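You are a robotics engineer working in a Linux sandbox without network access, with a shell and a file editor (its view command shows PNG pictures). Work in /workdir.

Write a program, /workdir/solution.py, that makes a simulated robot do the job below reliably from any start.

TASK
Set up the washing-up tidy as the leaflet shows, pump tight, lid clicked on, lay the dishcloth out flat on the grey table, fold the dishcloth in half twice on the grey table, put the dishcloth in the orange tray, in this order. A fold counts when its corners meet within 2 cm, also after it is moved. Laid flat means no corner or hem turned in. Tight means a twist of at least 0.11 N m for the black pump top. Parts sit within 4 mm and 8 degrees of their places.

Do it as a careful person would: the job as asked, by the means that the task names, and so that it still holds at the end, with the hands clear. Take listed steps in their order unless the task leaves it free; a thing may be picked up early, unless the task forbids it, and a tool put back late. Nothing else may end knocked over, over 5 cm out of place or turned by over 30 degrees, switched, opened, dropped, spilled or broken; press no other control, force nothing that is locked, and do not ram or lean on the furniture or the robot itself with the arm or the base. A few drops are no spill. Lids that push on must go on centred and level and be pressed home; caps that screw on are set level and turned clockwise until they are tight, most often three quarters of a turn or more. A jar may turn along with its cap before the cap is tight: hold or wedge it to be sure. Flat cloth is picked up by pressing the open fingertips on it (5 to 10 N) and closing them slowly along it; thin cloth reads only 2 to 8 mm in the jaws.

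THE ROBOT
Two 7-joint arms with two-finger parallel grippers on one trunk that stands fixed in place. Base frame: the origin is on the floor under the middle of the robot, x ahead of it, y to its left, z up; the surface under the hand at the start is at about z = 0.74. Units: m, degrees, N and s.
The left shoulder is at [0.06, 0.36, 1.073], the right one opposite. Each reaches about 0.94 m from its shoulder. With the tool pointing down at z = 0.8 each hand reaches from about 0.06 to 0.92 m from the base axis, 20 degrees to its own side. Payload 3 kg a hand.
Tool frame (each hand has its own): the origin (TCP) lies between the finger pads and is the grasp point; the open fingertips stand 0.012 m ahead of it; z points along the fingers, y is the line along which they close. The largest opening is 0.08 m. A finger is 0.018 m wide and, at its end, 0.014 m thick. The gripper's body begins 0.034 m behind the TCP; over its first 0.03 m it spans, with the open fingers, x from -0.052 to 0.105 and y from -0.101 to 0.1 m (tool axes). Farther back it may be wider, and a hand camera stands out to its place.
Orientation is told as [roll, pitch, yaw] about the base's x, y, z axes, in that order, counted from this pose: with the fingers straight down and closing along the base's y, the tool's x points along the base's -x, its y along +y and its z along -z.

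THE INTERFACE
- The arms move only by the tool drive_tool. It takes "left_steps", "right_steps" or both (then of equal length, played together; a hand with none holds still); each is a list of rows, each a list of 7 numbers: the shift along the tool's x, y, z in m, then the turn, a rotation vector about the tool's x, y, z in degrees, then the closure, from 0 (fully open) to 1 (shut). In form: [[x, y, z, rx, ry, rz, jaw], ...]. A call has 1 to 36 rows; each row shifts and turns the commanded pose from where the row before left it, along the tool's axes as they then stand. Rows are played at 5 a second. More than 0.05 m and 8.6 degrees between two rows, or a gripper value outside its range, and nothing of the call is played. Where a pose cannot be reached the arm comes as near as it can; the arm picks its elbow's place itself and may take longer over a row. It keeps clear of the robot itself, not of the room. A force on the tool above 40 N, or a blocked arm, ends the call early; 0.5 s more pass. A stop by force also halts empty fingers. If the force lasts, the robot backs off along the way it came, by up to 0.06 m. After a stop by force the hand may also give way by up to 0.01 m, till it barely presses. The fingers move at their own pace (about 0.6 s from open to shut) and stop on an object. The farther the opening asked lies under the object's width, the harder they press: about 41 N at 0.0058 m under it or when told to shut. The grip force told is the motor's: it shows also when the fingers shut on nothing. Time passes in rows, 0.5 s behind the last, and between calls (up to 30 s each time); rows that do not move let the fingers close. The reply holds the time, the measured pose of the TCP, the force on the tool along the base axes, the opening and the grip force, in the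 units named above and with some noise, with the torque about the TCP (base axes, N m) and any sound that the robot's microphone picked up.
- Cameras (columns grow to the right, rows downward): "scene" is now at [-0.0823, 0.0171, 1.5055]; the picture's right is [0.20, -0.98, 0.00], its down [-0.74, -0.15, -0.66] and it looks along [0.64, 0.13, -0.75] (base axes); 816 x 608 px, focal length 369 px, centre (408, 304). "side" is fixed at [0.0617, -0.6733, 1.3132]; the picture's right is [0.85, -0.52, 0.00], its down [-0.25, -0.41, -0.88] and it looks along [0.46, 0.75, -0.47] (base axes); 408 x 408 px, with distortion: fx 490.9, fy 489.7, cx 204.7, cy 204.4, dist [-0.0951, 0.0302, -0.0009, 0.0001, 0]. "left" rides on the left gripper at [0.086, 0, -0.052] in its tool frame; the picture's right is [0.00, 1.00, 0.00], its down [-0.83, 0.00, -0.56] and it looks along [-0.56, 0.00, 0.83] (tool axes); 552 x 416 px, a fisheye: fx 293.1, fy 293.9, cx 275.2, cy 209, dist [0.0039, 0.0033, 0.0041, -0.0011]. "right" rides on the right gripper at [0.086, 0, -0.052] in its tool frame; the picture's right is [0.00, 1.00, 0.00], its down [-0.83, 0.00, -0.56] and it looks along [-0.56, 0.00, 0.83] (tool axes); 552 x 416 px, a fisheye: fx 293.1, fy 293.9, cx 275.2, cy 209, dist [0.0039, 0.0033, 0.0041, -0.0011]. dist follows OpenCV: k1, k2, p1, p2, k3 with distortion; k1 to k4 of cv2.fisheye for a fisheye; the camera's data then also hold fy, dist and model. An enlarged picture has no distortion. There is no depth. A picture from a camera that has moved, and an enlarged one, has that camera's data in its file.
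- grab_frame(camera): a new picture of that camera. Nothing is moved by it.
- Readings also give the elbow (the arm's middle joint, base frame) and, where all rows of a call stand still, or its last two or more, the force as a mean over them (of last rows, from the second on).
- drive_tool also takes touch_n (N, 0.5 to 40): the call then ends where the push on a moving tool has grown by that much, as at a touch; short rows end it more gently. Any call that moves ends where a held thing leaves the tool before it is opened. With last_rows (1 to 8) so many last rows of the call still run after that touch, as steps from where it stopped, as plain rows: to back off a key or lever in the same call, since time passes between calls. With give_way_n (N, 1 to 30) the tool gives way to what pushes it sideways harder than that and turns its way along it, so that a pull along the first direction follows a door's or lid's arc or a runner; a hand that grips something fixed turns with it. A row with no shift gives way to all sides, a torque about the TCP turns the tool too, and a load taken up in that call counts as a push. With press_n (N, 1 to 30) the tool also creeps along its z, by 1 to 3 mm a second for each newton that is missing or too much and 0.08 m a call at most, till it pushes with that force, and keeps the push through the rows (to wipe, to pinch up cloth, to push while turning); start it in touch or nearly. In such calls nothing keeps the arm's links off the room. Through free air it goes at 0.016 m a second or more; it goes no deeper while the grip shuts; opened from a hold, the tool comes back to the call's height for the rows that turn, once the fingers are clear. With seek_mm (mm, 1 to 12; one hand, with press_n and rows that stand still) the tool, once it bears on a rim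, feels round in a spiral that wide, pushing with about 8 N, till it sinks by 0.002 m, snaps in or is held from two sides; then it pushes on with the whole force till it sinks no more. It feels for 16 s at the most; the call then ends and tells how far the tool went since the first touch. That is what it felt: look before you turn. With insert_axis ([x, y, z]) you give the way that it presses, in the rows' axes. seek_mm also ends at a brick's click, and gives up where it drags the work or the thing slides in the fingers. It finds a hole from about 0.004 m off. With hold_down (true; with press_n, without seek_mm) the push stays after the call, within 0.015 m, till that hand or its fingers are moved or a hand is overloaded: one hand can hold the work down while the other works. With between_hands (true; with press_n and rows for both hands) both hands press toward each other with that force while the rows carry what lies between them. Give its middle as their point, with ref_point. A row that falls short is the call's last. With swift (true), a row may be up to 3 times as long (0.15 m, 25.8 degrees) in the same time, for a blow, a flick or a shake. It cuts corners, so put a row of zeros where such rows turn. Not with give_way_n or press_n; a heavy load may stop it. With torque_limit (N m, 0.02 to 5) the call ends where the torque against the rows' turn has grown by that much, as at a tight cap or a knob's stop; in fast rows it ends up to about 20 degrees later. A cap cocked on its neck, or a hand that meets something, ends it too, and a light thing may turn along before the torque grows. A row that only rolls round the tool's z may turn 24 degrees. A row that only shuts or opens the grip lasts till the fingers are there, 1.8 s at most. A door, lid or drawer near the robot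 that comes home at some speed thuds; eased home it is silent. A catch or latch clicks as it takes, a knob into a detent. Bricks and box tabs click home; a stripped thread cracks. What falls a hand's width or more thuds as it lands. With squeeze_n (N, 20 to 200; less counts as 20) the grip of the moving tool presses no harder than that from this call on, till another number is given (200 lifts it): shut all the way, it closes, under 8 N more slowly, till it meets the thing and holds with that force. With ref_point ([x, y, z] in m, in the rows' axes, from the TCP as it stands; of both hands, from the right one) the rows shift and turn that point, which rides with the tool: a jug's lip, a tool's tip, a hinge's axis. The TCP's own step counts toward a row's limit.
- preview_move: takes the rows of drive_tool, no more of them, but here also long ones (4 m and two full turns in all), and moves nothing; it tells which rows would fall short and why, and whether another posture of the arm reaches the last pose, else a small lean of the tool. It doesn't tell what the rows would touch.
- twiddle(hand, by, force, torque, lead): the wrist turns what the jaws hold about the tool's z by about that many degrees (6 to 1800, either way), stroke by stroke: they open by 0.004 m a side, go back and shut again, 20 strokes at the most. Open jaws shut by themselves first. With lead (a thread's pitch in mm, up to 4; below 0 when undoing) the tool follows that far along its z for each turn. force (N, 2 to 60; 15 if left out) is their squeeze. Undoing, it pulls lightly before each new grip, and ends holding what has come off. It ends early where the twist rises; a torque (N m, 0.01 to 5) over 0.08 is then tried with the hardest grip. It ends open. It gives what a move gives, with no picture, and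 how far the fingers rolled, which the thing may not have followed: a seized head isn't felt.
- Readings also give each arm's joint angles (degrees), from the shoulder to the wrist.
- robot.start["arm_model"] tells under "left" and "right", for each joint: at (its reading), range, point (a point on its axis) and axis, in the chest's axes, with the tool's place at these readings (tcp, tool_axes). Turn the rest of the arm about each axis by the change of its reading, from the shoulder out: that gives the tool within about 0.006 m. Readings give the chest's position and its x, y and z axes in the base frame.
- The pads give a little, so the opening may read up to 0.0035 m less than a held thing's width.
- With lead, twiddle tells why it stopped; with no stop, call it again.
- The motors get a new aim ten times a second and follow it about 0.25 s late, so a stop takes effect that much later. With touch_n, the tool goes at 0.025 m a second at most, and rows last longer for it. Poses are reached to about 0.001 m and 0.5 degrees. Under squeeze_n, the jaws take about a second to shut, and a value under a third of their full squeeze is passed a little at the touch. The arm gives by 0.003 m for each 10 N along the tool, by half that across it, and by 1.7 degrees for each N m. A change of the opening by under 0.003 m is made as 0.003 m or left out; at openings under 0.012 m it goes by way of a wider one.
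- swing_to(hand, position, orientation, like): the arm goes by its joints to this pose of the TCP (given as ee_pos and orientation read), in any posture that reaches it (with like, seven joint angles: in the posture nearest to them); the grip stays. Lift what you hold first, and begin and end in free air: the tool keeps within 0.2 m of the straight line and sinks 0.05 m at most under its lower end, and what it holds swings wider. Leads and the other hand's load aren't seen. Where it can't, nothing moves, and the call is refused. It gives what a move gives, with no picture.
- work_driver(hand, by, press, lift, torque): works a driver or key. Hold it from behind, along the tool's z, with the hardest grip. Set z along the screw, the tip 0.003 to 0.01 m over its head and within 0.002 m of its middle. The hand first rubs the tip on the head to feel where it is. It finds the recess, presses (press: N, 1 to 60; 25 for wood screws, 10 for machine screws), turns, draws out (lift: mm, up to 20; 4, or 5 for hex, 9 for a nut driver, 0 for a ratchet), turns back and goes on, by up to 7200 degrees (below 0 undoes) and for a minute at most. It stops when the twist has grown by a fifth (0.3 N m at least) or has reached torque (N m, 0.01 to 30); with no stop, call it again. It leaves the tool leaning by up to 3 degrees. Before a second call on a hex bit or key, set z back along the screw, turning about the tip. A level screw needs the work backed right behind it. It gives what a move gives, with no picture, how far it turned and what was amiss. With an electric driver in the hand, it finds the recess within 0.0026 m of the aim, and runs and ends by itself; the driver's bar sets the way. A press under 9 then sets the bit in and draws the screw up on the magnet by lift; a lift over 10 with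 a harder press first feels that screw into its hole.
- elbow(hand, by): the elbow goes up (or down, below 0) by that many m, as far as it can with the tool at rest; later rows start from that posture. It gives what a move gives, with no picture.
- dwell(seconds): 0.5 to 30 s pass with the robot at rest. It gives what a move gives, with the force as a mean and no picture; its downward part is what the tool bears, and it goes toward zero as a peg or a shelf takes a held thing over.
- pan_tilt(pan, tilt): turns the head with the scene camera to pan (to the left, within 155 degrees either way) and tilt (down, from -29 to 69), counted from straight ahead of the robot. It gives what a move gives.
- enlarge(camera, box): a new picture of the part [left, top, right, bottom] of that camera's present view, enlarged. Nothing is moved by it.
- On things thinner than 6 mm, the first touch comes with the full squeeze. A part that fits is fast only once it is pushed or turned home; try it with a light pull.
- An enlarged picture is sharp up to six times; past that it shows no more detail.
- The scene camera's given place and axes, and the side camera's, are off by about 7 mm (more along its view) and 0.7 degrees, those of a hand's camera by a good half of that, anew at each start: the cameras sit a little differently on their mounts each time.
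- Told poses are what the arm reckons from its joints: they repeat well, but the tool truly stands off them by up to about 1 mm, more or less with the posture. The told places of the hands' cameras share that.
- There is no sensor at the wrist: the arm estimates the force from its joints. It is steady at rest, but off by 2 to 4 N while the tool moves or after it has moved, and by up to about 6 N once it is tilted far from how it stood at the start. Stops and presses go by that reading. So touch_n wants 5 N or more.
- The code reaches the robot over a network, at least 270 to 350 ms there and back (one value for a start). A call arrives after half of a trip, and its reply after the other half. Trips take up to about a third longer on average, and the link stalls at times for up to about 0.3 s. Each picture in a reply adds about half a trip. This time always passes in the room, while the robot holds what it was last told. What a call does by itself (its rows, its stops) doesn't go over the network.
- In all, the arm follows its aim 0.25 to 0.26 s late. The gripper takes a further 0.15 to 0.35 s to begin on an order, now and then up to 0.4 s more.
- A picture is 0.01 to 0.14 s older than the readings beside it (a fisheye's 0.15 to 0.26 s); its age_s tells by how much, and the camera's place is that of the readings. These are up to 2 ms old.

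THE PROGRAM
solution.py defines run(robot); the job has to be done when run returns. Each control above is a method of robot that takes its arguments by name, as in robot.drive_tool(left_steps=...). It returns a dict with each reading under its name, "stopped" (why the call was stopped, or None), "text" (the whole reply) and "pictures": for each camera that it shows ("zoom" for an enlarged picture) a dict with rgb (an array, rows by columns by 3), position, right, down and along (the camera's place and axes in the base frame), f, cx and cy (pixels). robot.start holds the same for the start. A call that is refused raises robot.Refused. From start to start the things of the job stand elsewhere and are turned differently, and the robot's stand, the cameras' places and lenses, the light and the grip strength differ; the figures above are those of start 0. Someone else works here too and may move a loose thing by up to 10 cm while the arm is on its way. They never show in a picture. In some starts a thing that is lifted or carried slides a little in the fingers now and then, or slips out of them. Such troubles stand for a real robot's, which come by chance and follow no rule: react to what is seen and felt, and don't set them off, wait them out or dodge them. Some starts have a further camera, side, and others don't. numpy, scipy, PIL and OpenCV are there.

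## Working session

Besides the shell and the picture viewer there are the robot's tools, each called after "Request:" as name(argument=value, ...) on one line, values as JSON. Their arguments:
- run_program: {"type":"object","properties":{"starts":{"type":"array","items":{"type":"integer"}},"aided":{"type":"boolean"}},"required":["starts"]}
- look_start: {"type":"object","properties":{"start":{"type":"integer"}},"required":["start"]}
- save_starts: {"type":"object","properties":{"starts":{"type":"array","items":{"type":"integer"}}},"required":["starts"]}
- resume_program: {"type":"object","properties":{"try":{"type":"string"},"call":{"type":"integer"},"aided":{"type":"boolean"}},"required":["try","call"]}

Start 0 reads:
t: 0.0
left_ee_pos: [0.4744, 0.4281, 0.9957]
left_orientation: [0.0, 0.1, 0.0]
left_ft_force: [0.0, 0.0, 0.0]
left_ft_torque: [0.0, 0.0, 0.0]
left_finger_gap: 0.08
left_grasp_force: 0.0
left_joint angles: [-11.0, -16.0, 1.7, 148.1, 0.6, 47.9, -9.8]
left_elbow: [0.0528, 0.3559, 1.399]
right_ee_pos: [0.5141, -0.0111, 1.0479]
right_orientation: [0.0, 0.0, 0.0]
right_ft_force: [0.0, 0.0, 0.0]
right_ft_torque: [0.0, 0.0, 0.0]
right_finger_gap: 0.08
right_grasp_force: 0.1
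right_joint angles: [32.2, 5.5, 5.5, 115.2, -0.6, 59.3, 38.0]
right_elbow: [0.1508, -0.2941, 1.38]
chest position: [-0.0001, -0.0001, 1.073]
chest axes: [[1.0, 0.0, 0.0], [0.0, 1.0, 0.0], [0.0, 0.0, 1.0]]
head pan, tilt: [11.8, 48.8]
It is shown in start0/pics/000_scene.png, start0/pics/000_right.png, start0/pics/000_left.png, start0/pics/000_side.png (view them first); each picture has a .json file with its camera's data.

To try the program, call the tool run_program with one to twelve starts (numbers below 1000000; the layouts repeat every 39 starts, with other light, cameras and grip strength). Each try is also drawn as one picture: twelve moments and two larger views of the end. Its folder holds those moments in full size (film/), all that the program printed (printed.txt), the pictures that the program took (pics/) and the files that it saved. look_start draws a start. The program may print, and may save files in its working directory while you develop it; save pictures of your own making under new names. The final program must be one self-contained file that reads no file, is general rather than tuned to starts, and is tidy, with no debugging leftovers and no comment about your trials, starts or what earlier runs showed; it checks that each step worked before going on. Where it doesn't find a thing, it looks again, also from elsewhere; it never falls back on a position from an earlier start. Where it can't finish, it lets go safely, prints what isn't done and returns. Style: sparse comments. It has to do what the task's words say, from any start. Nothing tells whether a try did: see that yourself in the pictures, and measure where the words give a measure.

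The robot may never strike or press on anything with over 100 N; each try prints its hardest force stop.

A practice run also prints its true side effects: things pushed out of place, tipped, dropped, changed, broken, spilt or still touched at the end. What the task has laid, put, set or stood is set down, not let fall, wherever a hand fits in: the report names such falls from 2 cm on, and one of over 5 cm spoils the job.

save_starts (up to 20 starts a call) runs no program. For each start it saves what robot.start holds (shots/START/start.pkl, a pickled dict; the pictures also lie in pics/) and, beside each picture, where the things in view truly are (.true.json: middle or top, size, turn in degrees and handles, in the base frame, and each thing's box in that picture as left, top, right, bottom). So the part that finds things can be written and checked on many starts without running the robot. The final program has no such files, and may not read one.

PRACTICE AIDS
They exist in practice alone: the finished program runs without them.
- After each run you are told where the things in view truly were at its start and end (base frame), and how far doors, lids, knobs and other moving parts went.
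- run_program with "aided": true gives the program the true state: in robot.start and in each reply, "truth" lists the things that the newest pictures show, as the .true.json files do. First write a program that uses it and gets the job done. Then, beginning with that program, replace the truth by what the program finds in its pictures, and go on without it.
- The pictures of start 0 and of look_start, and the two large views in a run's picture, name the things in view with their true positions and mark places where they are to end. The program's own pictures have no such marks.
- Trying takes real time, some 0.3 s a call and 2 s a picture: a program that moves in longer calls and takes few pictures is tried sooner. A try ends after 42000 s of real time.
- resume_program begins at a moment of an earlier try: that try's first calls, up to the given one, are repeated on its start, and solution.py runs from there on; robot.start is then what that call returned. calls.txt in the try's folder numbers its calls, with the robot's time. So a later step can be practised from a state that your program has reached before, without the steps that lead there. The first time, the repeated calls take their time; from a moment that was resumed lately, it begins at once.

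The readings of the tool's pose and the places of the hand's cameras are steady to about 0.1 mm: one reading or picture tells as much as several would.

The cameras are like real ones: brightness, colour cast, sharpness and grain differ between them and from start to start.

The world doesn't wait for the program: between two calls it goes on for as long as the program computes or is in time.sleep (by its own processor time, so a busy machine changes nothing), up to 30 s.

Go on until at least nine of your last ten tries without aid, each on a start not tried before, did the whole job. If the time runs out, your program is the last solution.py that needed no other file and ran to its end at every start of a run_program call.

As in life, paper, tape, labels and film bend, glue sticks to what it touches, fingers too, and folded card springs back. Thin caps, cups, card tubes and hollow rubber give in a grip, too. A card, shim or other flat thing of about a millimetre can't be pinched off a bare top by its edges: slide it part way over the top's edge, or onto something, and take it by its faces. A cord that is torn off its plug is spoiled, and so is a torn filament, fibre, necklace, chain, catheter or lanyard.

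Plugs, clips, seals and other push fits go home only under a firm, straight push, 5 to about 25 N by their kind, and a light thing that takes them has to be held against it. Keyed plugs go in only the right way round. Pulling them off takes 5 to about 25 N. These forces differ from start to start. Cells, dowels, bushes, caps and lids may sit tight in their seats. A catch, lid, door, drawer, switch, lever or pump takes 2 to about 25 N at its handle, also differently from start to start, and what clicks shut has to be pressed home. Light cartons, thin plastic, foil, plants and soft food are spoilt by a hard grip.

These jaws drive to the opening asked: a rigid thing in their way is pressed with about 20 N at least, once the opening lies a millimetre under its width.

```bash
cd /workdir; ls -laR . | head -50; cat start0/pics/*.json; nproc; free -g; python3 -V; pip list 2>/dev/null
```

```text
.:
total 16
drwxr-xr-x  4 agent agent 4096 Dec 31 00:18 .
drwxr-xr-x 22 root  root  4096 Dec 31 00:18 ..
drwxr-xr-x  2 agent agent 4096 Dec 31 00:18 pics
drwxr-xr-x  3 agent agent 4096 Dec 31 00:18 start0

./pics:
total 8
drwxr-xr-x 2 agent agent 4096 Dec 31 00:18 .
drwxr-xr-x 4 agent agent 4096 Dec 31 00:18 ..

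./start0:
total 12
drwxr-xr-x 3 agent agent 4096 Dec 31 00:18 .
drwxr-xr-x 4 agent agent 4096 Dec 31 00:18 ..
drwxr-xr-x 2 agent agent 4096 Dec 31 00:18 pics

./start0/pics:
total 1464
drwxr-xr-x 2 agent agent   4096 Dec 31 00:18 .
drwxr-xr-x 3 agent agent   4096 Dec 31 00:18 ..
-rw-r--r-- 1 agent agent    271 Jan  1  1970 000_left.json
-rw-r--r-- 1 agent agent 252217 Jan  1  1970 000_left.png
-rw-r--r-- 1 agent agent    274 Jan  1  1970 000_right.json
-rw-r--r-- 1 agent agent 363772 Jan  1  1970 000_right.png
-rw-r--r-- 1 agent agent    197 Jan  1  1970 000_scene.json
-rw-r--r-- 1 agent agent 614464 Jan  1  1970 000_scene.png
-rw-r--r-- 1 agent agent    278 Jan  1  1970 000_side.json
-rw-r--r-- 1 agent agent 234622 Jan  1  1970 000_side.png
{"position": [0.3886, 0.4278, 1.0481], "right": [0.0007, 1.0, 0.0005], "down": [0.8283, -0.0008, 0.5603], "along": [0.5603, 0.0001, -0.8283], "f": 293.1, "cx": 275.2, "cy": 209.0, "fy": 293.9, "dist": [0.0039, 0.0033, 0.0041, -0.0011], "model": "fisheye", "age_s": 0.185}{"position": [0.4277, -0.0106, 1.1006], "right": [0.0003, 1.0, -0.0002], "down": [0.8275, -0.0001, 0.5616], "along": [0.5616, -0.0004, -0.8275], "f": 293.1, "cx": 275.2, "cy": 209.0, "fy": 293.9, "dist": [0.0039, 0.0033, 0.0041, -0.0011], "model": "fisheye", "age_s": 0.259}{"position": [-0.0823, 0.0171, 1.5055], "right": [0.2046, -0.9789, 0.0], "down": [-0.7369, -0.154, -0.6582], "along": [0.6443, 0.1346, -0.7529], "f": 368.7, "cx": 408.0, "cy": 304.0, "age_s": 0.03}{"position": [0.0617, -0.6733, 1.3132], "right": [0.8545, -0.5195, 0.0], "down": [-0.2465, -0.4054, -0.8803], "along": [0.4573, 0.7522, -0.4745], "f": 490.9, "cx": 204.7, "cy": 204.4, "fy": 489.7, "dist": [-0.0951, 0.0302, -0.0009, 0.0001, 0], "model": "radial", "age_s": 0.025}2
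               total        used        free      shared  buff/cache   available
Mem:               3           0           3           0           0           3
Swap:              0           0           0
Python 3.13.15
```

View /workdir/start0/pics/000_scene.png

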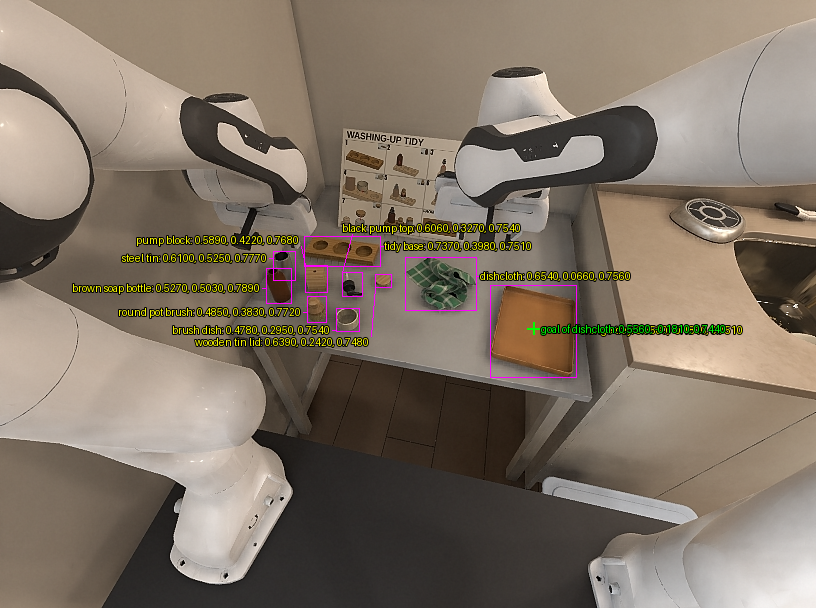

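View /workdir/start0/pics/000_right.png

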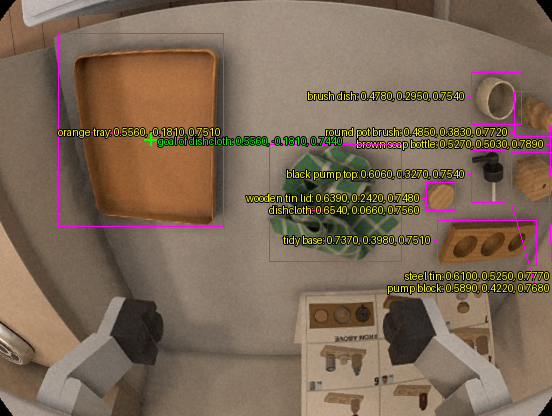

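View /workdir/start0/pics/000_left.png

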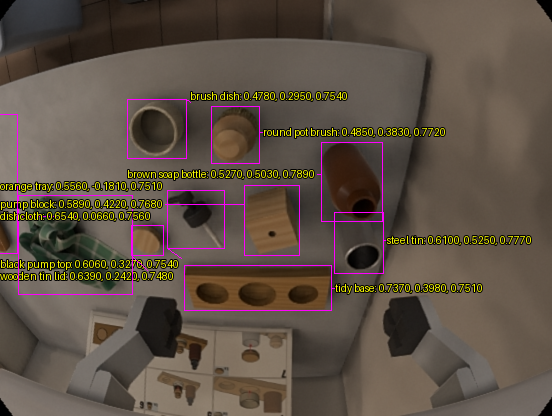

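View /workdir/start0/pics/000_side.png

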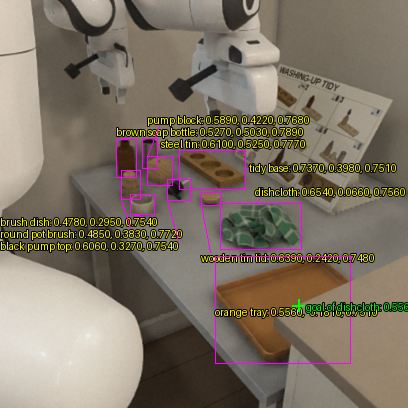

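Request:
save_starts(starts=[0,1,2,3,4,5,6,7,8,9,10,11,12,13,14,15,16,17,18,19])

```text
shots/0: start.pkl, pics/000_scene.true.json, pics/000_right.true.json, pics/000_left.true.json, pics/000_side.true.json
shots/1: start.pkl, pics/000_scene.true.json, pics/000_right.true.json, pics/000_left.true.json, pics/000_side.true.json
shots/2: start.pkl, pics/000_scene.true.json, pics/000_right.true.json, pics/000_left.true.json, pics/000_side.true.json
shots/3: start.pkl, pics/000_scene.true.json, pics/000_right.true.json, pics/000_left.true.json, pics/000_side.true.json
shots/4: start.pkl, pics/000_scene.true.json, pics/000_right.true.json, pics/000_left.true.json, pics/000_side.true.json
shots/5: start.pkl, pics/000_scene.true.json, pics/000_right.true.json, pics/000_left.true.json, pics/000_side.true.json
shots/6: start.pkl, pics/000_scene.true.json, pics/000_right.true.json, pics/000_left.true.json, pics/000_side.true.json
shots/7: start.pkl, pics/000_scene.true.json, pics/000_right.true.json, pics/000_left.true.json, pics/000_side.true.json
shots/8: start.pkl, pics/000_scene.true.json, pics/000_right.true.json, pics/000_left.true.json, pics/000_side.true.json
shots/9: start.pkl, pics/000_scene.true.json, pics/000_right.true.json, pics/000_left.true.json, pics/000_side.true.json
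shots/10: start.pkl, pics/000_scene.true.json, pics/000_right.true.json, pics/000_left.true.json, pics/000_side.true.json
shots/11: start.pkl, pics/000_scene.true.json, pics/000_right.true.json, pics/000_left.true.json, pics/000_side.true.json
shots/12: start.pkl, pics/000_scene.true.json, pics/000_right.true.json, pics/000_left.true.json, pics/000_side.true.json
shots/13: start.pkl, pics/000_scene.true.json, pics/000_right.true.json, pics/000_left.true.json, pics/000_side.true.json
shots/14: start.pkl, pics/000_scene.true.json, pics/000_right.true.json, pics/000_left.true.json, pics/000_side.true.json
shots/15: start.pkl, pics/000_scene.true.json, pics/000_right.true.json, pics/000_left.true.json, pics/000_side.true.json
shots/16: start.pkl, pics/000_scene.true.json, pics/000_right.true.json, pics/000_left.true.json, pics/000_side.true.json
shots/17: start.pkl, pics/000_scene.true.json, pics/000_right.true.json, pics/000_left.true.json, pics/000_side.true.json
shots/18: start.pkl, pics/000_scene.true.json, pics/000_right.true.json, pics/000_left.true.json, pics/000_side.true.json
shots/19: start.pkl, pics/000_scene.true.json, pics/000_right.true.json, pics/000_left.true.json, pics/000_side.true.json
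```

```bash
cd /workdir; ls -la . ; python3 -c "
import numpy, scipy, cv2, PIL
print(numpy.__version__, scipy.__version__, cv2.__version__, PIL.__version__)"; python3 -c "import matplotlib" ; python3 -c "import sklearn"; which gcc g++
```

```text
total 20
drwxr-xr-x  5 agent agent 4096 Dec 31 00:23 .
drwxr-xr-x 22 root  root  4096 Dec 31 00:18 ..
drwxr-xr-x  2 agent agent 4096 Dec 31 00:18 pics
drwxr-xr-x 22 agent agent 4096 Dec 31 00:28 shots
drwxr-xr-x  3 agent agent 4096 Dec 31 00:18 start0
2.3.5 1.16.1 4.12.0 12.3.0Traceback (most recent call last):
  File "<string>", line 1, in <module>
    import matplotlib
ModuleNotFoundError: No module named 'matplotlib'
Traceback (most recent call last):
  File "<string>", line 1, in <module>
    import sklearn
ModuleNotFoundError: No module named 'sklearn'
which: no gcc in (/usr/local/sbin:/usr/local/bin:/usr/sbin:/usr/bin:/sbin:/bin)
which: no g++ in (/usr/local/sbin:/usr/local/bin:/usr/sbin:/usr/bin:/sbin:/bin)
```

```bash
cd /workdir; ls shots/0 shots/0/pics; cat shots/0/pics/000_scene.true.json; echo; python3 -c "
import pickle
d=pickle.load(open('shots/0/start.pkl','rb'))
for k,v in d.items():
    if k=='pictures':
        for c,p in v.items(): print(c,{a:(b if a!='rgb' else b.shape) for a,b in p.items()})
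    else: print(k,':',v)
"; for i in $(seq 0 19); do ls shots/$i/pics | grep png | tr '\n' ' '; echo; done
```

```text
shots/0:
pics
start.pkl

shots/0/pics:
000_left.json
000_left.png
000_left.true.json
000_right.json
000_right.png
000_right.true.json
000_scene.json
000_scene.png
000_scene.true.json
000_side.json
000_side.png
000_side.true.json
{"time_s": 0.0, "things": [{"name": "tidy base", "centre": [0.737, 0.398, 0.751], "size": [0.216, 0.08, 0.022], "yaw": 91.0, "tilt": 0, "foot_top_z": [0.74, 0.762], "box": [304, 236, 380, 266]}, {"name": "brown soap bottle", "centre": [0.527, 0.503, 0.789], "size": [0.05, 0.05, 0.098], "yaw": 24.0, "tilt": 0, "foot_top_z": [0.74, 0.838], "box": [266, 268, 291, 303]}, {"name": "brush dish", "centre": [0.478, 0.295, 0.754], "size": [0.056, 0.056, 0.028], "yaw": 95.0, "tilt": 0, "foot_top_z": [0.74, 0.768], "box": [336, 308, 359, 331]}, {"name": "steel tin", "centre": [0.61, 0.525, 0.777], "size": [0.044, 0.044, 0.075], "yaw": -11.0, "tilt": 0, "foot_top_z": [0.74, 0.815], "box": [273, 251, 295, 280]}, {"name": "round pot brush", "centre": [0.485, 0.383, 0.772], "size": [0.047, 0.047, 0.064], "yaw": 107.0, "tilt": 0, "foot_top_z": [0.74, 0.804], "box": [307, 296, 326, 322]}, {"name": "black pump top", "centre": [0.606, 0.327, 0.754], "size": [0.034, 0.051, 0.09], "yaw": -64.0, "tilt": 90, "foot_top_z": [0.728, 0.779], "box": [342, 272, 362, 296]}, {"name": "wooden tin lid", "centre": [0.639, 0.242, 0.748], "size": [0.045, 0.045, 0.017], "yaw": -25.0, "tilt": 0, "foot_top_z": [0.74, 0.757], "box": [375, 274, 391, 287]}, {"name": "dishcloth", "centre": [0.654, 0.066, 0.756], "corners": [[0.758, 0.13, 0.756], [0.691, 0.191, 0.741], [0.571, 0.058, 0.749], [0.685, -0.021, 0.741]], "top_z": 0.805, "own_corners": [[0.624, 0.073, 0.741], [0.607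, 0.003, 0.748], [0.685, -0.021, 0.741], [0.691, 0.191, 0.741]], "lies_open": 0.28, "box": [405, 257, 476, 310]}, {"name": "grey table", "top": [0.748, 0.14, 0.74], "size": [0.89, 0.705], "yaw": -90.0}, {"name": "tray", "top": [0.556, -0.181, 0.744], "size": [0.184, 0.234], "yaw": -96.0}, {"name": "pump block", "centre": [0.589, 0.422, 0.768], "size": [0.048, 0.048, 0.056], "yaw": -72.0, "tilt": 0, "foot_top_z": [0.74, 0.796], "box": [305, 265, 327, 292]}, {"name": "orange tray", "centre": [0.556, -0.181, 0.751], "size": [0.19, 0.24, 0.022], "yaw": -96.0, "tilt": 0, "foot_top_z": [0.74, 0.762], "box": [490, 285, 576, 377]}]}
stopped : None
text : t: 0.0
left_ee_pos: [0.4744, 0.4281, 0.9957]
left_orientation: [0.0, 0.1, 0.0]
left_ft_force: [0.0, 0.0, 0.0]
left_ft_torque: [0.0, 0.0, 0.0]
left_finger_gap: 0.08
left_grasp_force: 0.0
left_joint angles: [-11.0, -16.0, 1.7, 148.1, 0.6, 47.9, -9.8]
left_elbow: [0.0528, 0.3559, 1.399]
right_ee_pos: [0.5141, -0.0111, 1.0479]
right_orientation: [0.0, 0.0, 0.0]
right_ft_force: [0.0, 0.0, 0.0]
right_ft_torque: [0.0, 0.0, 0.0]
right_finger_gap: 0.08
right_grasp_force: 0.1
right_joint angles: [32.2, 5.5, 5.5, 115.2, -0.6, 59.3, 38.0]
right_elbow: [0.1508, -0.2941, 1.38]
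chest position: [-0.0001, -0.0001, 1.073]
chest axes: [[1.0, 0.0, 0.0], [0.0, 1.0, 0.0], [0.0, 0.0, 1.0]]
head pan, tilt: [11.8, 48.8]
t : 0.0
left_ee_pos : [0.4744, 0.4281, 0.9957]
left_orientation : [0.0, 0.1, 0.0]
left_ft_force : [0.0, 0.0, 0.0]
left_ft_torque : [0.0, 0.0, 0.0]
left_finger_gap : 0.08
left_grasp_force : 0.0
left_joint angles : [-11.0, -16.0, 1.7, 148.1, 0.6, 47.9, -9.8]
left_elbow : [0.0528, 0.3559, 1.399]
right_ee_pos : [0.5141, -0.0111, 1.0479]
right_orientation : [0.0, 0.0, 0.0]
right_ft_force : [0.0, 0.0, 0.0]
right_ft_torque : [0.0, 0.0, 0.0]
right_finger_gap : 0.08
right_grasp_force : 0.1
right_joint angles : [32.2, 5.5, 5.5, 115.2, -0.6, 59.3, 38.0]
right_elbow : [0.1508, -0.2941, 1.38]
chest position : [-0.0001, -0.0001, 1.073]
chest axes : [[1.0, 0.0, 0.0], [0.0, 1.0, 0.0], [0.0, 0.0, 1.0]]
head pan, tilt : [11.8, 48.8]
scene {'position': array([-0.0823,  0.0171,  1.5055]), 'right': array([ 0.2046, -0.9789,  0.    ]), 'down': array([-0.7369, -0.154 , -0.6582]), 'along': array([ 0.6443,  0.1346, -0.7529]), 'f': 368.7, 'cx': 408.0, 'cy': 304.0, 'age_s': 0.03, 'rgb': (608, 816, 3)}
right {'position': array([ 0.4277, -0.0106,  1.1006]), 'right': array([ 3.e-04,  1.e+00, -2.e-04]), 'down': array([ 8.275e-01, -1.000e-04,  5.616e-01]), 'along': array([ 5.616e-01, -4.000e-04, -8.275e-01]), 'f': 293.1, 'cx': 275.2, 'cy': 209.0, 'fy': 293.9, 'dist': array([ 0.0039,  0.0033,  0.0041, -0.0011]), 'model': 'fisheye', 'age_s': 0.259, 'rgb': (416, 552, 3)}
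left {'position': array([0.3886, 0.4278, 1.0481]), 'right': array([7.e-04, 1.e+00, 5.e-04]), 'down': array([ 8.283e-01, -8.000e-04,  5.603e-01]), 'along': array([ 5.603e-01,  1.000e-04, -8.283e-01]), 'f': 293.1, 'cx': 275.2, 'cy': 209.0, 'fy': 293.9, 'dist': array([ 0.0039,  0.0033,  0.0041, -0.0011]), 'model': 'fisheye', 'age_s': 0.185, 'rgb': (416, 552, 3)}
side {'position': array([ 0.0617, -0.6733,  1.3132]), 'right': array([ 0.8545, -0.5195,  0.    ]), 'down': array([-0.2465, -0.4054, -0.8803]), 'along': array([ 0.4573,  0.7522, -0.4745]), 'f': 490.9, 'cx': 204.7, 'cy': 204.4, 'fy': 489.7, 'dist': array([-0.0951,  0.0302, -0.0009,  0.0001,  0.    ]), 'model': 'radial', 'age_s': 0.025, 'rgb': (408, 408, 3)}
arm_model : {'left': {'at': [-11.02, -15.98, 1.75, 148.13, 0.56, 47.94, -9.77], 'range': [[-164.0, 164.0], [-99.0, 99.0], [-164.0, 164.0], [6.0, 174.0], [-164.0, 164.0], [-33.0, 179.0], [-209.0, 119.0]], 'point': [[0.06, 0.36, 0.0], [0.06, 0.36, 0.0], [-0.0254, 0.3434, 0.3038], [0.0529, 0.3561, 0.3265], [0.3881, 0.4129, 0.1299], [0.3881, 0.4129, 0.1299], [0.4747, 0.4278, 0.0227]], 'axis': [[0.0, 0.0, -1.0], [-0.1912, 0.9816, 0.0], [0.2702, 0.0526, -0.9614], [-0.1623, 0.9867, 0.0084], [-0.7305, -0.1259, 0.6712], [-0.1688, 0.9857, 0.0011], [0.0018, -0.0008, 1.0]], 'slides': [False, False, False, False, False, False, False], 'tcp': [0.4745, 0.4279, -0.0773], 'tool_axes': [[-1.0, 0.0009, 0.0018], [0.0009, 1.0, 0.0008], [-0.0018, 0.0008, -1.0]]}, 'right': {'at': [32.2, 5.5, 5.48, 115.21, -0.59, 59.31, 37.98], 'range': [[-164.0, 164.0], [-99.0, 99.0], [-164.0, 164.0], [6.0, 174.0], [-164.0, 164.0], [-33.0, 179.0], [-209.0, 119.0]], 'point': [[0.06, -0.36, 0.0], [0.06, -0.36, 0.0], [0.0856, -0.3439, 0.3145], [0.1506, -0.2936, 0.3067], [0.4447, -0.0653, 0.1817], [0.4447, -0.0653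, 0.1817], [0.5141, -0.0112, 0.0747]], 'axis': [[0.0, 0.0, 1.0], [-0.5329, 0.8462, 0.0], [0.0811, 0.051, 0.9954], [-0.6108, 0.7917, 0.0091], [0.678, 0.529, -0.5103], [-0.615, 0.7885, 0.0003], [-0.0001, 0.0003, -1.0]], 'slides': [False, False, False, False, False, False, False], 'tcp': [0.5141, -0.0111, -0.0253], 'tool_axes': [[-1.0, 0.0004, 0.0001], [0.0004, 1.0, 0.0003], [-0.0001, 0.0003, -1.0]]}}
000_left.png 000_right.png 000_scene.png 000_side.png 
000_left.png 000_right.png 000_scene.png 000_side.png 
000_left.png 000_right.png 000_scene.png 000_side.png 
000_left.png 000_right.png 000_scene.png 000_side.png 
000_left.png 000_right.png 000_scene.png 000_side.png 
000_left.png 000_right.png 000_scene.png 000_side.png 
000_left.png 000_right.png 000_scene.png 000_side.png 
000_left.png 000_right.png 000_scene.png 000_side.png 
000_left.png 000_right.png 000_scene.png 000_side.png 
000_left.png 000_right.png 000_scene.png 000_side.png 
000_left.png 000_right.png 000_scene.png 000_side.png 
000_left.png 000_right.png 000_scene.png 000_side.png 
000_left.png 000_right.png 000_scene.png 000_side.png 
000_left.png 000_right.png 000_scene.png 000_side.png 
000_left.png 000_right.png 000_scene.png 000_side.png 
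000_left.png 000_right.png 000_scene.png 000_side.png 
000_left.png 000_right.png 000_scene.png 000_side.png 
000_left.png 000_right.png 000_scene.png 000_side.png 
000_left.png 000_right.png 000_scene.png 000_side.png 
000_left.png 000_right.png 000_scene.png 000_side.png 
```

```bash
cd /workdir; mkdir -p dev/v; cat > dev/sheet.py <<'E'
import sys, numpy as np, cv2
def sheet(paths, out, cols=3, scale=1.0, labels=None):
    ims=[]
    for i,p in enumerate(paths):
        im=cv2.imread(p) if isinstance(p,str) else p.copy()
        if scale!=1: im=cv2.resize(im,None,fx=scale,fy=scale,interpolation=cv2.INTER_AREA if scale<1 else cv2.INTER_CUBIC)
        lab=labels[i] if labels else (p.replace('/pics','')[-28:] if isinstance(p,str) else str(i))
        cv2.putText(im,str(lab),(4,14),0,0.45,(0,255,255),1)
        ims.append(im)
    h=max(i.shape[0] for i in ims); w=max(i.shape[1] for i in ims)
    rows=(len(ims)+cols-1)//cols
    S=np.zeros((rows*h,cols*w,3),np.uint8)
    for i,im in enumerate(ims):
        r,c=divmod(i,cols); S[r*h:r*h+im.shape[0],c*w:c*w+im.shape[1]]=im
    cv2.imwrite(out,S)
if __name__=='__main__':
    sheet(sys.argv[4:],sys.argv[1],int(sys.argv[2]),float(sys.argv[3]))
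E
python3 dev/sheet.py dev/v/a.png 3 0.75 shots/{1,2,3,4,5,6,7,8,9}/pics/000_scene.png
python3 - <<'E'
import json,pickle,glob
for s in range(20):
    th={}
    for f in glob.glob(f'/workdir/shots/{s}/pics/*.true.json'):
        for t in json.load(open(f))['things']: th[t['name']]=t
    d=pickle.load(open(f'/workdir/shots/{s}/start.pkl','rb'))
    print('==',s,d['left_ee_pos'],d['right_ee_pos'],d['head pan, tilt'])
    if s<8:
      for n,t in sorted(th.items()):
        print('  ',n,t.get('centre',t.get('top')),t.get('size'),t.get('yaw'),t.get('tilt'),t.get('lies_open',''))
E
```

```text
== 0 [0.4744, 0.4281, 0.9957] [0.5141, -0.0111, 1.0479] [11.8, 48.8]
   black pump top [0.606, 0.327, 0.754] [0.034, 0.051, 0.09] -64.0 90 
   brown soap bottle [0.527, 0.503, 0.789] [0.05, 0.05, 0.098] 24.0 0 
   brush dish [0.478, 0.295, 0.754] [0.056, 0.056, 0.028] 95.0 0 
   dishcloth [0.654, 0.066, 0.756] None None None 0.28
   grey table [0.748, 0.14, 0.74] [0.89, 0.705] -90.0 None 
   orange tray [0.556, -0.181, 0.751] [0.19, 0.24, 0.022] -96.0 0 
   pump block [0.589, 0.422, 0.768] [0.048, 0.048, 0.056] -72.0 0 
   round pot brush [0.485, 0.383, 0.772] [0.047, 0.047, 0.064] 107.0 0 
   steel tin [0.61, 0.525, 0.777] [0.044, 0.044, 0.075] -11.0 0 
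   tidy base [0.737, 0.398, 0.751] [0.216, 0.08, 0.022] 91.0 0 
   tray [0.556, -0.181, 0.744] [0.184, 0.234] -96.0 None 
   wooden tin lid [0.639, 0.242, 0.748] [0.045, 0.045, 0.017] -25.0 0 
== 1 [0.4133, 0.3772, 1.0149] [0.5638, -0.0963, 1.0054] [12.8, 53.5]
   black pump top [0.469, 0.185, 0.754] [0.034, 0.051, 0.09] 125.0 90 
   brown soap bottle [0.508, 0.442, 0.789] [0.05, 0.05, 0.098] -70.0 0 
   brush dish [0.359, 0.332, 0.754] [0.056, 0.056, 0.028] -24.0 0 
   dishcloth [0.548, 0.036, 0.758] None None None 0.3
   grey table [0.648, 0.09, 0.74] [0.89, 0.705] -90.0 None 
   orange tray [0.573, -0.156, 0.751] [0.19, 0.24, 0.022] -101.0 0 
   pump block [0.507, 0.358, 0.768] [0.048, 0.048, 0.056] -121.0 0 
   round pot brush [0.335, 0.472, 0.772] [0.047, 0.047, 0.064] 103.0 0 
   steel tin [0.584, 0.497, 0.777] [0.044, 0.044, 0.075] -160.0 0 
   tidy base [0.639, 0.334, 0.751] [0.216, 0.08, 0.022] -78.0 0 
   tray [0.573, -0.156, 0.744] [0.184, 0.234] -101.0 None 
   wooden tin lid [0.37, 0.124, 0.748] [0.045, 0.045, 0.017] 59.0 0 
== 2 [0.4596, 0.2999, 1.0095] [0.5286, -0.1039, 1.0822] [4.8, 50.8]
   black pump top [0.487, 0.263, 0.754] [0.034, 0.051, 0.09] -42.0 90 
   brown soap bottle [0.444, 0.458, 0.789] [0.05, 0.05, 0.098] 160.0 0 
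   brush dish [0.369, 0.359, 0.754] [0.056, 0.056, 0.028] -142.0 0 
   dishcloth [0.565, 0.037, 0.757] None None None 0.35
   grey table [0.648, 0.09, 0.74] [0.89, 0.705] -90.0 None 
   orange tray [0.625, -0.176, 0.751] [0.19, 0.24, 0.022] -104.0 0 
   pump block [0.536, 0.373, 0.768] [0.048, 0.048, 0.056] -77.0 0 
   round pot brush [0.386, 0.167, 0.772] [0.047, 0.047, 0.064] -106.0 0 
   steel tin [0.556, 0.473, 0.777] [0.044, 0.044, 0.075] -24.0 0 
   tidy base [0.664, 0.339, 0.751] [0.216, 0.08, 0.022] -96.0 0 
   tidy leaflet [0.871, 0.286, 0.873] [0.42, 0.193, 0.265] -86.0 0 
   tray [0.625, -0.176, 0.744] [0.184, 0.234] -104.0 None 
   wooden tin lid [0.337, 0.253, 0.748] [0.045, 0.045, 0.017] -122.0 0 
== 3 [0.3992, 0.3971, 0.9826] [0.5828, -0.0412, 1.0055] [10.2, 53.3]
   black pump top [0.602, 0.292, 0.754] [0.034, 0.051, 0.09] -131.0 90 
   brown soap bottle [0.401, 0.389, 0.789] [0.05, 0.05, 0.098] -25.0 0 
   brush dish [0.36, 0.129, 0.754] [0.056, 0.056, 0.028] 49.0 0 
   dishcloth [0.54, 0.022, 0.759] None None None 0.29
   grey table [0.648, 0.09, 0.74] [0.89, 0.705] -90.0 None 
   orange tray [0.506, -0.174, 0.751] [0.19, 0.24, 0.022] -80.0 0 
   pump block [0.511, 0.35, 0.768] [0.048, 0.048, 0.056] -91.0 0 
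   round pot brush [0.424, 0.495, 0.772] [0.047, 0.047, 0.064] -159.0 0 
   steel tin [0.612, 0.201, 0.777] [0.044, 0.044, 0.075] -81.0 0 
   tidy base [0.598, 0.44, 0.751] [0.216, 0.08, 0.022] -4.0 0 
   tidy leaflet [0.84, 0.24, 0.873] [0.42, 0.193, 0.265] -90.0 0 
   tray [0.506, -0.174, 0.744] [0.184, 0.234] -80.0 None 
   wooden tin lid [0.448, 0.202, 0.748] [0.045, 0.045, 0.017] 20.0 0 
== 4 [0.4716, 0.5073, 1.0178] [0.4828, -0.0484, 1.0232] [16.7, 48.5]
   black pump top [0.434, 0.436, 0.754] [0.034, 0.051, 0.09] -164.0 90 
   brown soap bottle [0.608, 0.539, 0.789] [0.05, 0.05, 0.098] -74.0 0 
   brush dish [0.462, 0.564, 0.754] [0.056, 0.056, 0.028] -55.0 0 
   dishcloth [0.666, 0.116, 0.757] None None None 0.3
   grey table [0.748, 0.19, 0.74] [0.89, 0.705] -90.0 None 
   orange tray [0.574, -0.051, 0.751] [0.19, 0.24, 0.022] -97.0 0 
   pump block [0.624, 0.462, 0.768] [0.048, 0.048, 0.056] -72.0 0 
   round pot brush [0.533, 0.446, 0.772] [0.047, 0.047, 0.064] -2.0 0 
   steel tin [0.585, 0.318, 0.777] [0.044, 0.044, 0.075] -85.0 0 
   tidy base [0.759, 0.449, 0.751] [0.216, 0.08, 0.022] 121.0 0 
   tray [0.574, -0.051, 0.744] [0.184, 0.234] -97.0 None 
   wooden tin lid [0.506, 0.298, 0.748] [0.045, 0.045, 0.017] -26.0 0 
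== 5 [0.4556, 0.3614, 1.0183] [0.6406, 0.0013, 1.0661] [7.8, 49.1]
   black pump top [0.511, 0.507, 0.754] [0.034, 0.051, 0.09] 51.0 90 
   brown soap bottle [0.64, 0.515, 0.789] [0.05, 0.05, 0.098] -145.0 0 
   brush dish [0.395, 0.522, 0.754] [0.056, 0.056, 0.028] 77.0 0 
   dishcloth [0.655, 0.064, 0.758] None None None 0.25
   grey table [0.698, 0.14, 0.74] [0.89, 0.705] -90.0 None 
   orange tray [0.642, -0.127, 0.751] [0.19, 0.24, 0.022] -72.0 0 
   pump block [0.551, 0.363, 0.768] [0.048, 0.048, 0.056] -121.0 0 
   round pot brush [0.429, 0.337, 0.772] [0.047, 0.047, 0.064] 83.0 0 
   steel tin [0.413, 0.235, 0.777] [0.044, 0.044, 0.075] -12.0 0 
   tidy base [0.697, 0.333, 0.751] [0.216, 0.08, 0.022] 71.0 0 
   tray [0.642, -0.127, 0.744] [0.184, 0.234] -72.0 None 
   wooden tin lid [0.572, 0.243, 0.748] [0.045, 0.045, 0.017] 114.0 0 
== 6 [0.4747, 0.3849, 1.0373] [0.4079, -0.0496, 1.0524] [9.6, 50.7]
   black pump top [0.418, 0.46, 0.754] [0.034, 0.051, 0.09] 96.0 90 
   brown soap bottle [0.718, 0.522, 0.789] [0.05, 0.05, 0.098] 74.0 0 
   brush dish [0.611, 0.445, 0.754] [0.056, 0.056, 0.028] 25.0 0 
   dishcloth [0.592, 0.032, 0.759] None None None 0.21
   grey table [0.698, 0.09, 0.74] [0.89, 0.705] -90.0 None 
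   orange tray [0.551, -0.172, 0.751] [0.19, 0.24, 0.022] -82.0 0 
   pump block [0.527, 0.359, 0.768] [0.048, 0.048, 0.056] -111.0 0 
   round pot brush [0.613, 0.197, 0.772] [0.047, 0.047, 0.064] -21.0 0 
   steel tin [0.447, 0.201, 0.777] [0.044, 0.044, 0.075] -145.0 0 
   tidy base [0.712, 0.293, 0.751] [0.216, 0.08, 0.022] 89.0 0 
   tray [0.551, -0.172, 0.744] [0.184, 0.234] -82.0 None 
   wooden tin lid [0.605, 0.279, 0.748] [0.045, 0.045, 0.017] -152.0 0 
== 7 [0.4507, 0.4735, 1.0107] [0.637, -0.0191, 1.0624] [13.9, 50.6]
   black pump top [0.541, 0.243, 0.754] [0.034, 0.051, 0.09] -145.0 90 
   brown soap bottle [0.577, 0.483, 0.789] [0.05, 0.05, 0.098] 6.0 0 
   brush dish [0.472, 0.481, 0.754] [0.056, 0.056, 0.028] -88.0 0 
   dishcloth [0.634, 0.075, 0.758] None None None 0.26
   grey table [0.698, 0.14, 0.74] [0.89, 0.705] -90.0 None 
   orange tray [0.586, -0.132, 0.751] [0.19, 0.24, 0.022] -70.0 0 
   pump block [0.507, 0.406, 0.768] [0.048, 0.048, 0.056] -107.0 0 
   round pot brush [0.426, 0.353, 0.772] [0.047, 0.047, 0.064] -134.0 0 
   steel tin [0.418, 0.559, 0.777] [0.044, 0.044, 0.075] -31.0 0 
   tidy base [0.7, 0.364, 0.751] [0.216, 0.08, 0.022] -75.0 0 
   tray [0.586, -0.132, 0.744] [0.184, 0.234] -70.0 None 
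   wooden tin lid [0.389, 0.453, 0.748] [0.045, 0.045, 0.017] -166.0 0 
== 8 [0.4056, 0.4701, 1.0106] [0.4062, 0.0589, 1.0658] [17.7, 56.7]
== 9 [0.476, 0.4421, 1.0025] [0.4069, -0.0537, 1.0658] [8.3, 47.2]
== 10 [0.4603, 0.3674, 1.0571] [0.6658, -0.0478, 1.0191] [10.8, 51.9]
== 11 [0.4545, 0.2976, 1.0719] [0.4801, -0.0678, 0.9907] [6.7, 51.7]
== 12 [0.5351, 0.358, 1.0392] [0.6907, -0.0445, 1.0502] [4.8, 45.2]
== 13 [0.4244, 0.4207, 1.0538] [0.4076, -0.0464, 1.09] [12.6, 50.8]
== 14 [0.4168, 0.3491, 1.0757] [0.6595, -0.1455, 1.0255] [7.5, 48.7]
== 15 [0.3866, 0.4046, 1.0049] [0.4088, -0.0381, 1.086] [7.7, 52.4]
== 16 [0.4697, 0.4287, 0.9804] [0.6085, -0.1166, 1.0304] [10.6, 49.2]
== 17 [0.4701, 0.3394, 1.0193] [0.6477, -0.1293, 1.0345] [5.4, 51.4]
== 18 [0.4331, 0.2899, 1.0398] [0.4089, -0.0377, 1.0567] [13.1, 54.9]
== 19 [0.3525, 0.388, 1.0394] [0.5599, 0.0164, 1.0499] [9.3, 47.8]
```

View /workdir/dev/v/a.png

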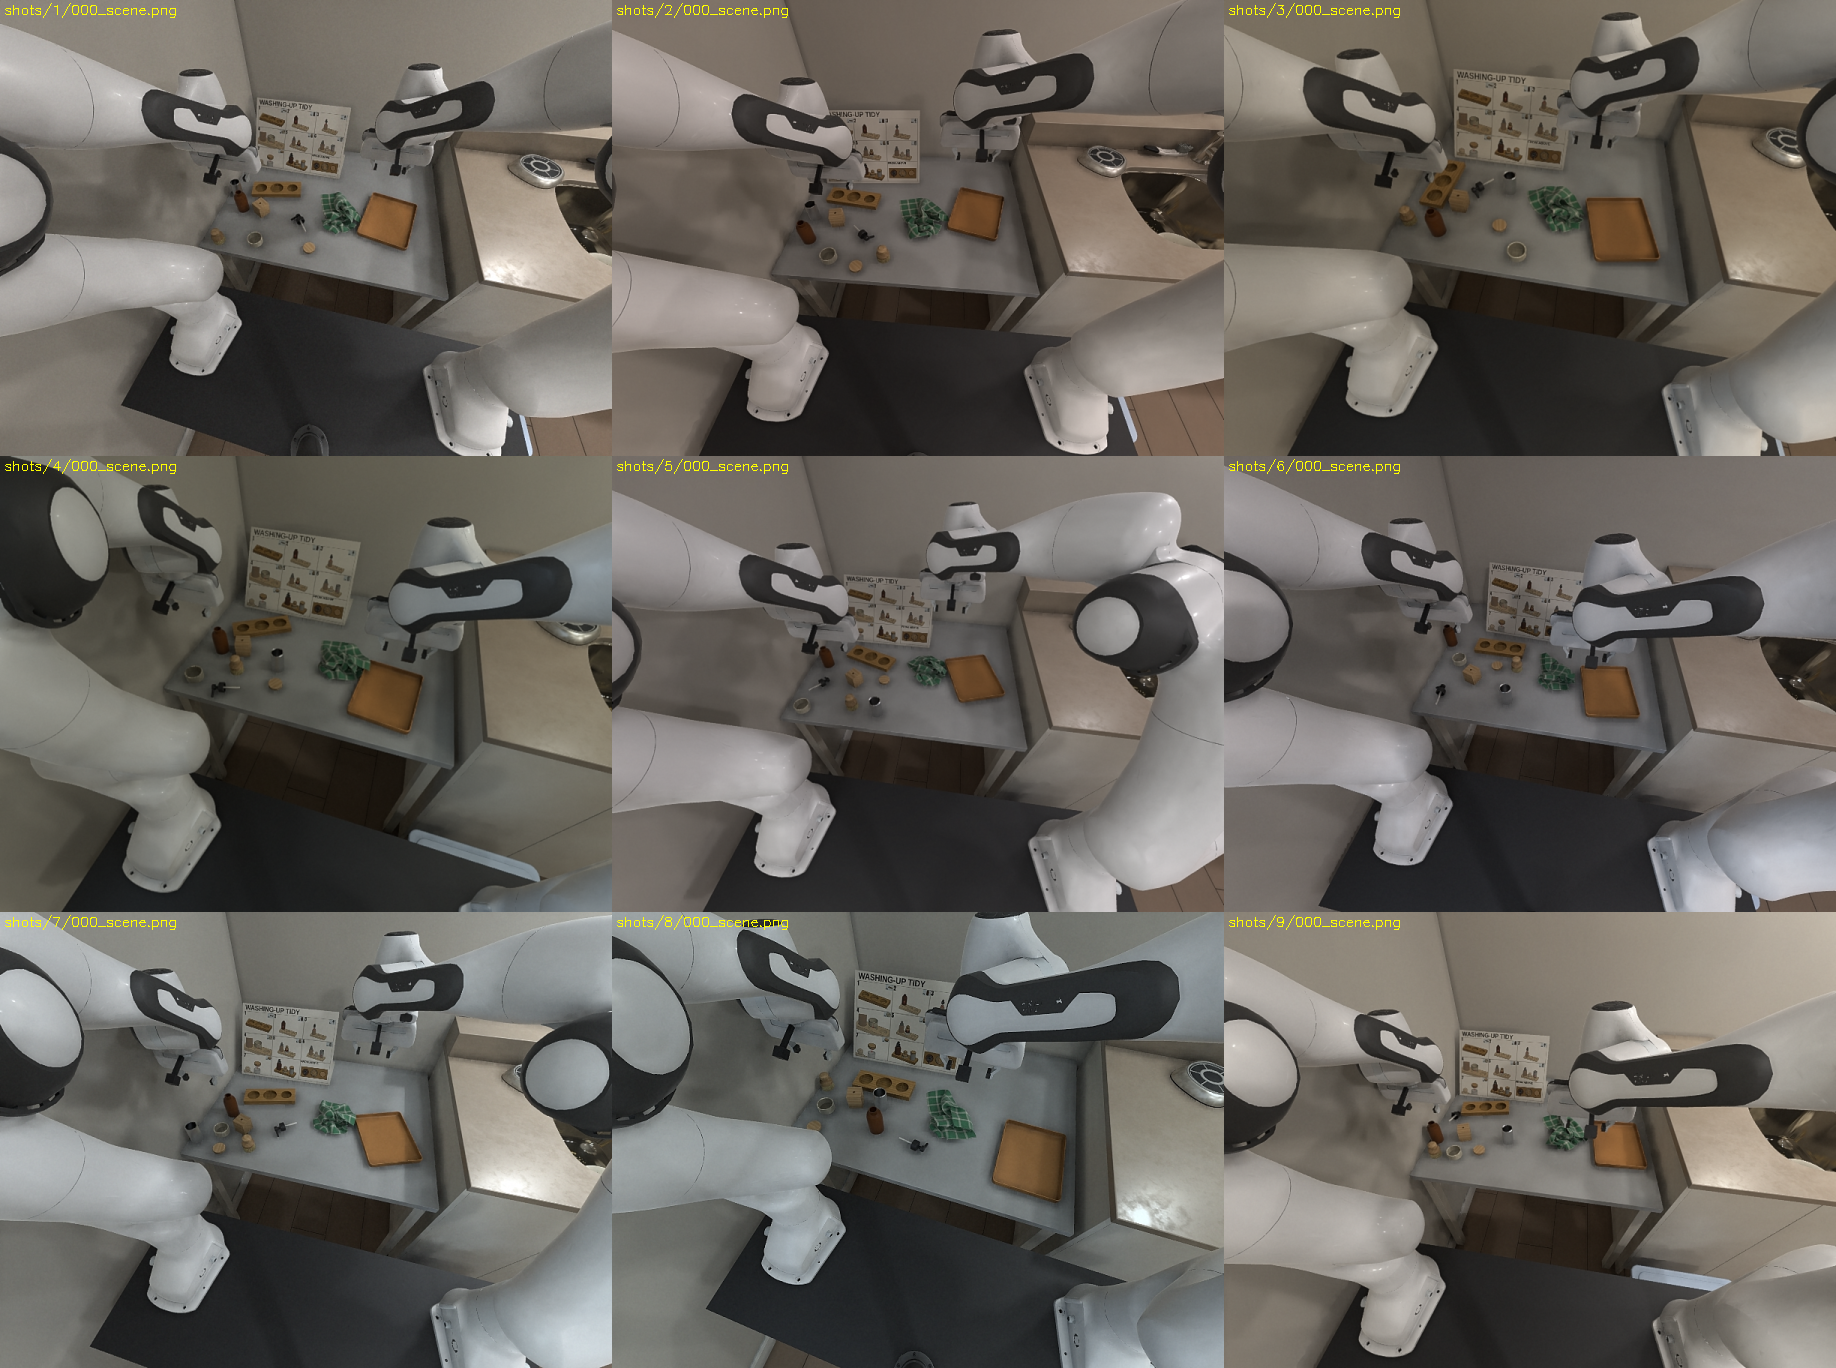

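```bash
cd /workdir; cat > solution.py <<'E'
import numpy as np, cv2
def proj(p,X):
    d=np.array(X)-p['position']
    return p['cx']+p['f']*d@p['right']/(d@p['along']), p['cy']+p['f']*d@p['down']/(d@p['along'])
def run(robot):
    s=robot.start
    print(s['truth'])
    p=s['pictures']['scene']
    L=[t for t in s['truth'] if 'leaflet' in t['name']]
    b=L[0]['box']
    print(b)
    r=robot.enlarge(camera='scene',box=b)
    print(r['text'], {k:(v if k!='rgb' else v.shape) for k,v in r['pictures']['zoom'].items()})
    print(r.keys())
    r=robot.enlarge(camera='scene',box=[250,200,500,380])
    r=robot.enlarge(camera='left',box=[130,80,400,330])
    r=robot.drive_tool(left_steps=[[0,0,0,0,-6,0,0]]*8)
    print(r['text'], r.keys(), r['pictures'].keys())
    r=robot.grab_frame(camera='left')
    print(r['text'], r.keys(), r['pictures'].keys())
    r=robot.preview_move(left_steps=[[0,0,0.3,0,0,0,0],[0,0,0.5,0,0,0,0]])
    print(r)
E
```

```text
(no output)
```

Request:
run_program(starts=[3], aided=true)

```text
start 3: the program crashed; ended at 0 s after 0 calls; force stops 0; side effects: none; picture: runs/002_start3/film.png
truly, at the start (base frame, m): tidy base middle [0.598, 0.44, 0.751], turned -4.0 degrees; brown soap bottle middle [0.401, 0.389, 0.789], turned -25.0 degrees; brush dish middle [0.36, 0.129, 0.754], turned 49.0 degrees; steel tin middle [0.612, 0.201, 0.777], turned -81.0 degrees; round pot brush middle [0.424, 0.495, 0.772], turned -159.0 degrees; black pump top middle [0.602, 0.292, 0.754], turned -131.0 degrees; wooden tin lid middle [0.448, 0.202, 0.748], turned 20.0 degrees; dishcloth middle [0.54, 0.022, 0.759], its own corners [[0.514, 0.025, 0.741], [0.48, -0.049, 0.75], [0.543, -0.064, 0.743], [0.619, 0.145, 0.741]], 29%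 lying open; grey table top [0.648, 0.09, 0.74], turned -90.0 degrees; tray top [0.506, -0.174, 0.744], turned -80.0 degrees; pump block middle [0.511, 0.35, 0.768], turned -91.0 degrees; orange tray middle [0.506, -0.174, 0.751], turned -80.0 degrees; tidy leaflet middle [0.84, 0.24, 0.873], turned -90.0 degrees
truly, at the end (base frame, m): tidy base middle [0.598, 0.44, 0.751], turned -4.0 degrees; brown soap bottle middle [0.401, 0.389, 0.789], turned -25.0 degrees; brush dish middle [0.36, 0.129, 0.754], turned 49.0 degrees; steel tin middle [0.612, 0.201, 0.777], turned -81.0 degrees; round pot brush middle [0.424, 0.495, 0.772], turned -159.0 degrees; black pump top middle [0.602, 0.292, 0.754], turned -131.0 degrees; wooden tin lid middle [0.448, 0.202, 0.748], turned 20.0 degrees; dishcloth middle [0.54, 0.022, 0.759], its own corners [[0.514, 0.025, 0.741], [0.48, -0.049, 0.75], [0.543, -0.064, 0.743], [0.619, 0.145, 0.741]], 29% lying open; grey table top [0.648, 0.09, 0.74], turned -90.0 degrees; tray top [0.506, -0.174, 0.744], turned -80.0 degrees; pump block middle [0.511, 0.35, 0.768], turned -91.0 degrees; orange tray middle [0.506, -0.174, 0.751], turned -80.0 degrees; tidy leaflet middle [0.84, 0.24, 0.873], turned -90.0 degrees
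[{'name': 'tidy base', 'centre': [0.598, 0.44, 0.751], 'size': [0.216, 0.08, 0.022], 'yaw': -4.0, 'tilt': 0, 'foot_top_z': [0.74, 0.762]}, {'name': 'brown soap bottle', 'centre': [0.401, 0.389, 0.789], 'size': [0.05, 0.05, 0.098], 'yaw': -25.0, 'tilt': 0, 'foot_top_z': [0.74, 0.838]}, {'name': 'brush dish', 'centre': [0.36, 0.129, 0.754], 'size': [0.056, 0.056, 0.028], 'yaw': 49.0, 'tilt': 0, 'foot_top_z': [0.74, 0.768]}, {'name': 'steel tin', 'centre': [0.612, 0.201, 0.777], 'size': [0.044, 0.044, 0.075], 'yaw': -81.0, 'tilt': 0, 'foot_top_z': [0.74, 0.815]}, {'name': 'round pot brush', 'centre': [0.424, 0.495, 0.772], 'size': [0.047, 0.047, 0.064], 'yaw': -159.0, 'tilt': 0, 'foot_top_z': [0.74, 0.804]}, {'name': 'black pump top', 'centre': [0.602, 0.292, 0.754], 'size': [0.034, 0.051, 0.09], 'yaw': -131.0, 'tilt': 90, 'foot_top_z': [0.728, 0.779]}, {'name': 'wooden tin lid', 'centre': [0.448, 0.202, 0.748], 'size': [0.045, 0.045, 0.017], 'yaw': 20.0, 'tilt': 0, 'foot_top_z': [0.74, 0.757]}, {'name': 'dishcloth', 'centre': [0.54, 0.022, 0.759], 'corners': [[0.64, 0.018, 0.765], [0.619, 0.145, 0.741], [0.462, 0.036, 0.741], [0.48, -0.049, 0.75]], 'top_z': 0.812, 'own_corners': [[0.514, 0.025, 0.741], [0.48, -0.049, 0.75], [0.543, -0.064, 0.743], [0.619, 0.145, 0.741]], 'lies_open': 0.29}, {'name': 'grey table', 'top': [0.648, 0.09, 0.74], 'size': [0.89, 0.705], 'yaw': -90.0}, {'name': 'tray', 'top': [0.506, -0.174, 0.744], 'size': [0.184, 0.234], 'yaw': -80.0}, {'name': 'pump block', 'centre': [0.511, 0.35, 0.768], 'size': [0.048, 0.048, 0.056], 'yaw': -91.0, 'tilt': 0, 'foot_top_z': [0.74, 0.796]}, {'name': 'orange tray', 'centre': [0.506, -0.174, 0.751], 'size': [0.19, 0.24, 0.022], 'yaw': -80.0, 'tilt': 0, 'foot_top_z': [0.74, 0.762]}, {'name': 'tidy leaflet', 'centre':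 [0.84, 0.24, 0.873], 'size': [0.42, 0.193, 0.265], 'yaw': -90.0, 'tilt': 0, 'foot_top_z': [0.74, 1.005]}]
Traceback (most recent call last):
  File "solution.py", line 10, in run
    b=L[0]['box']
      ~~~~^^^^^^^
KeyError: 'box'
```

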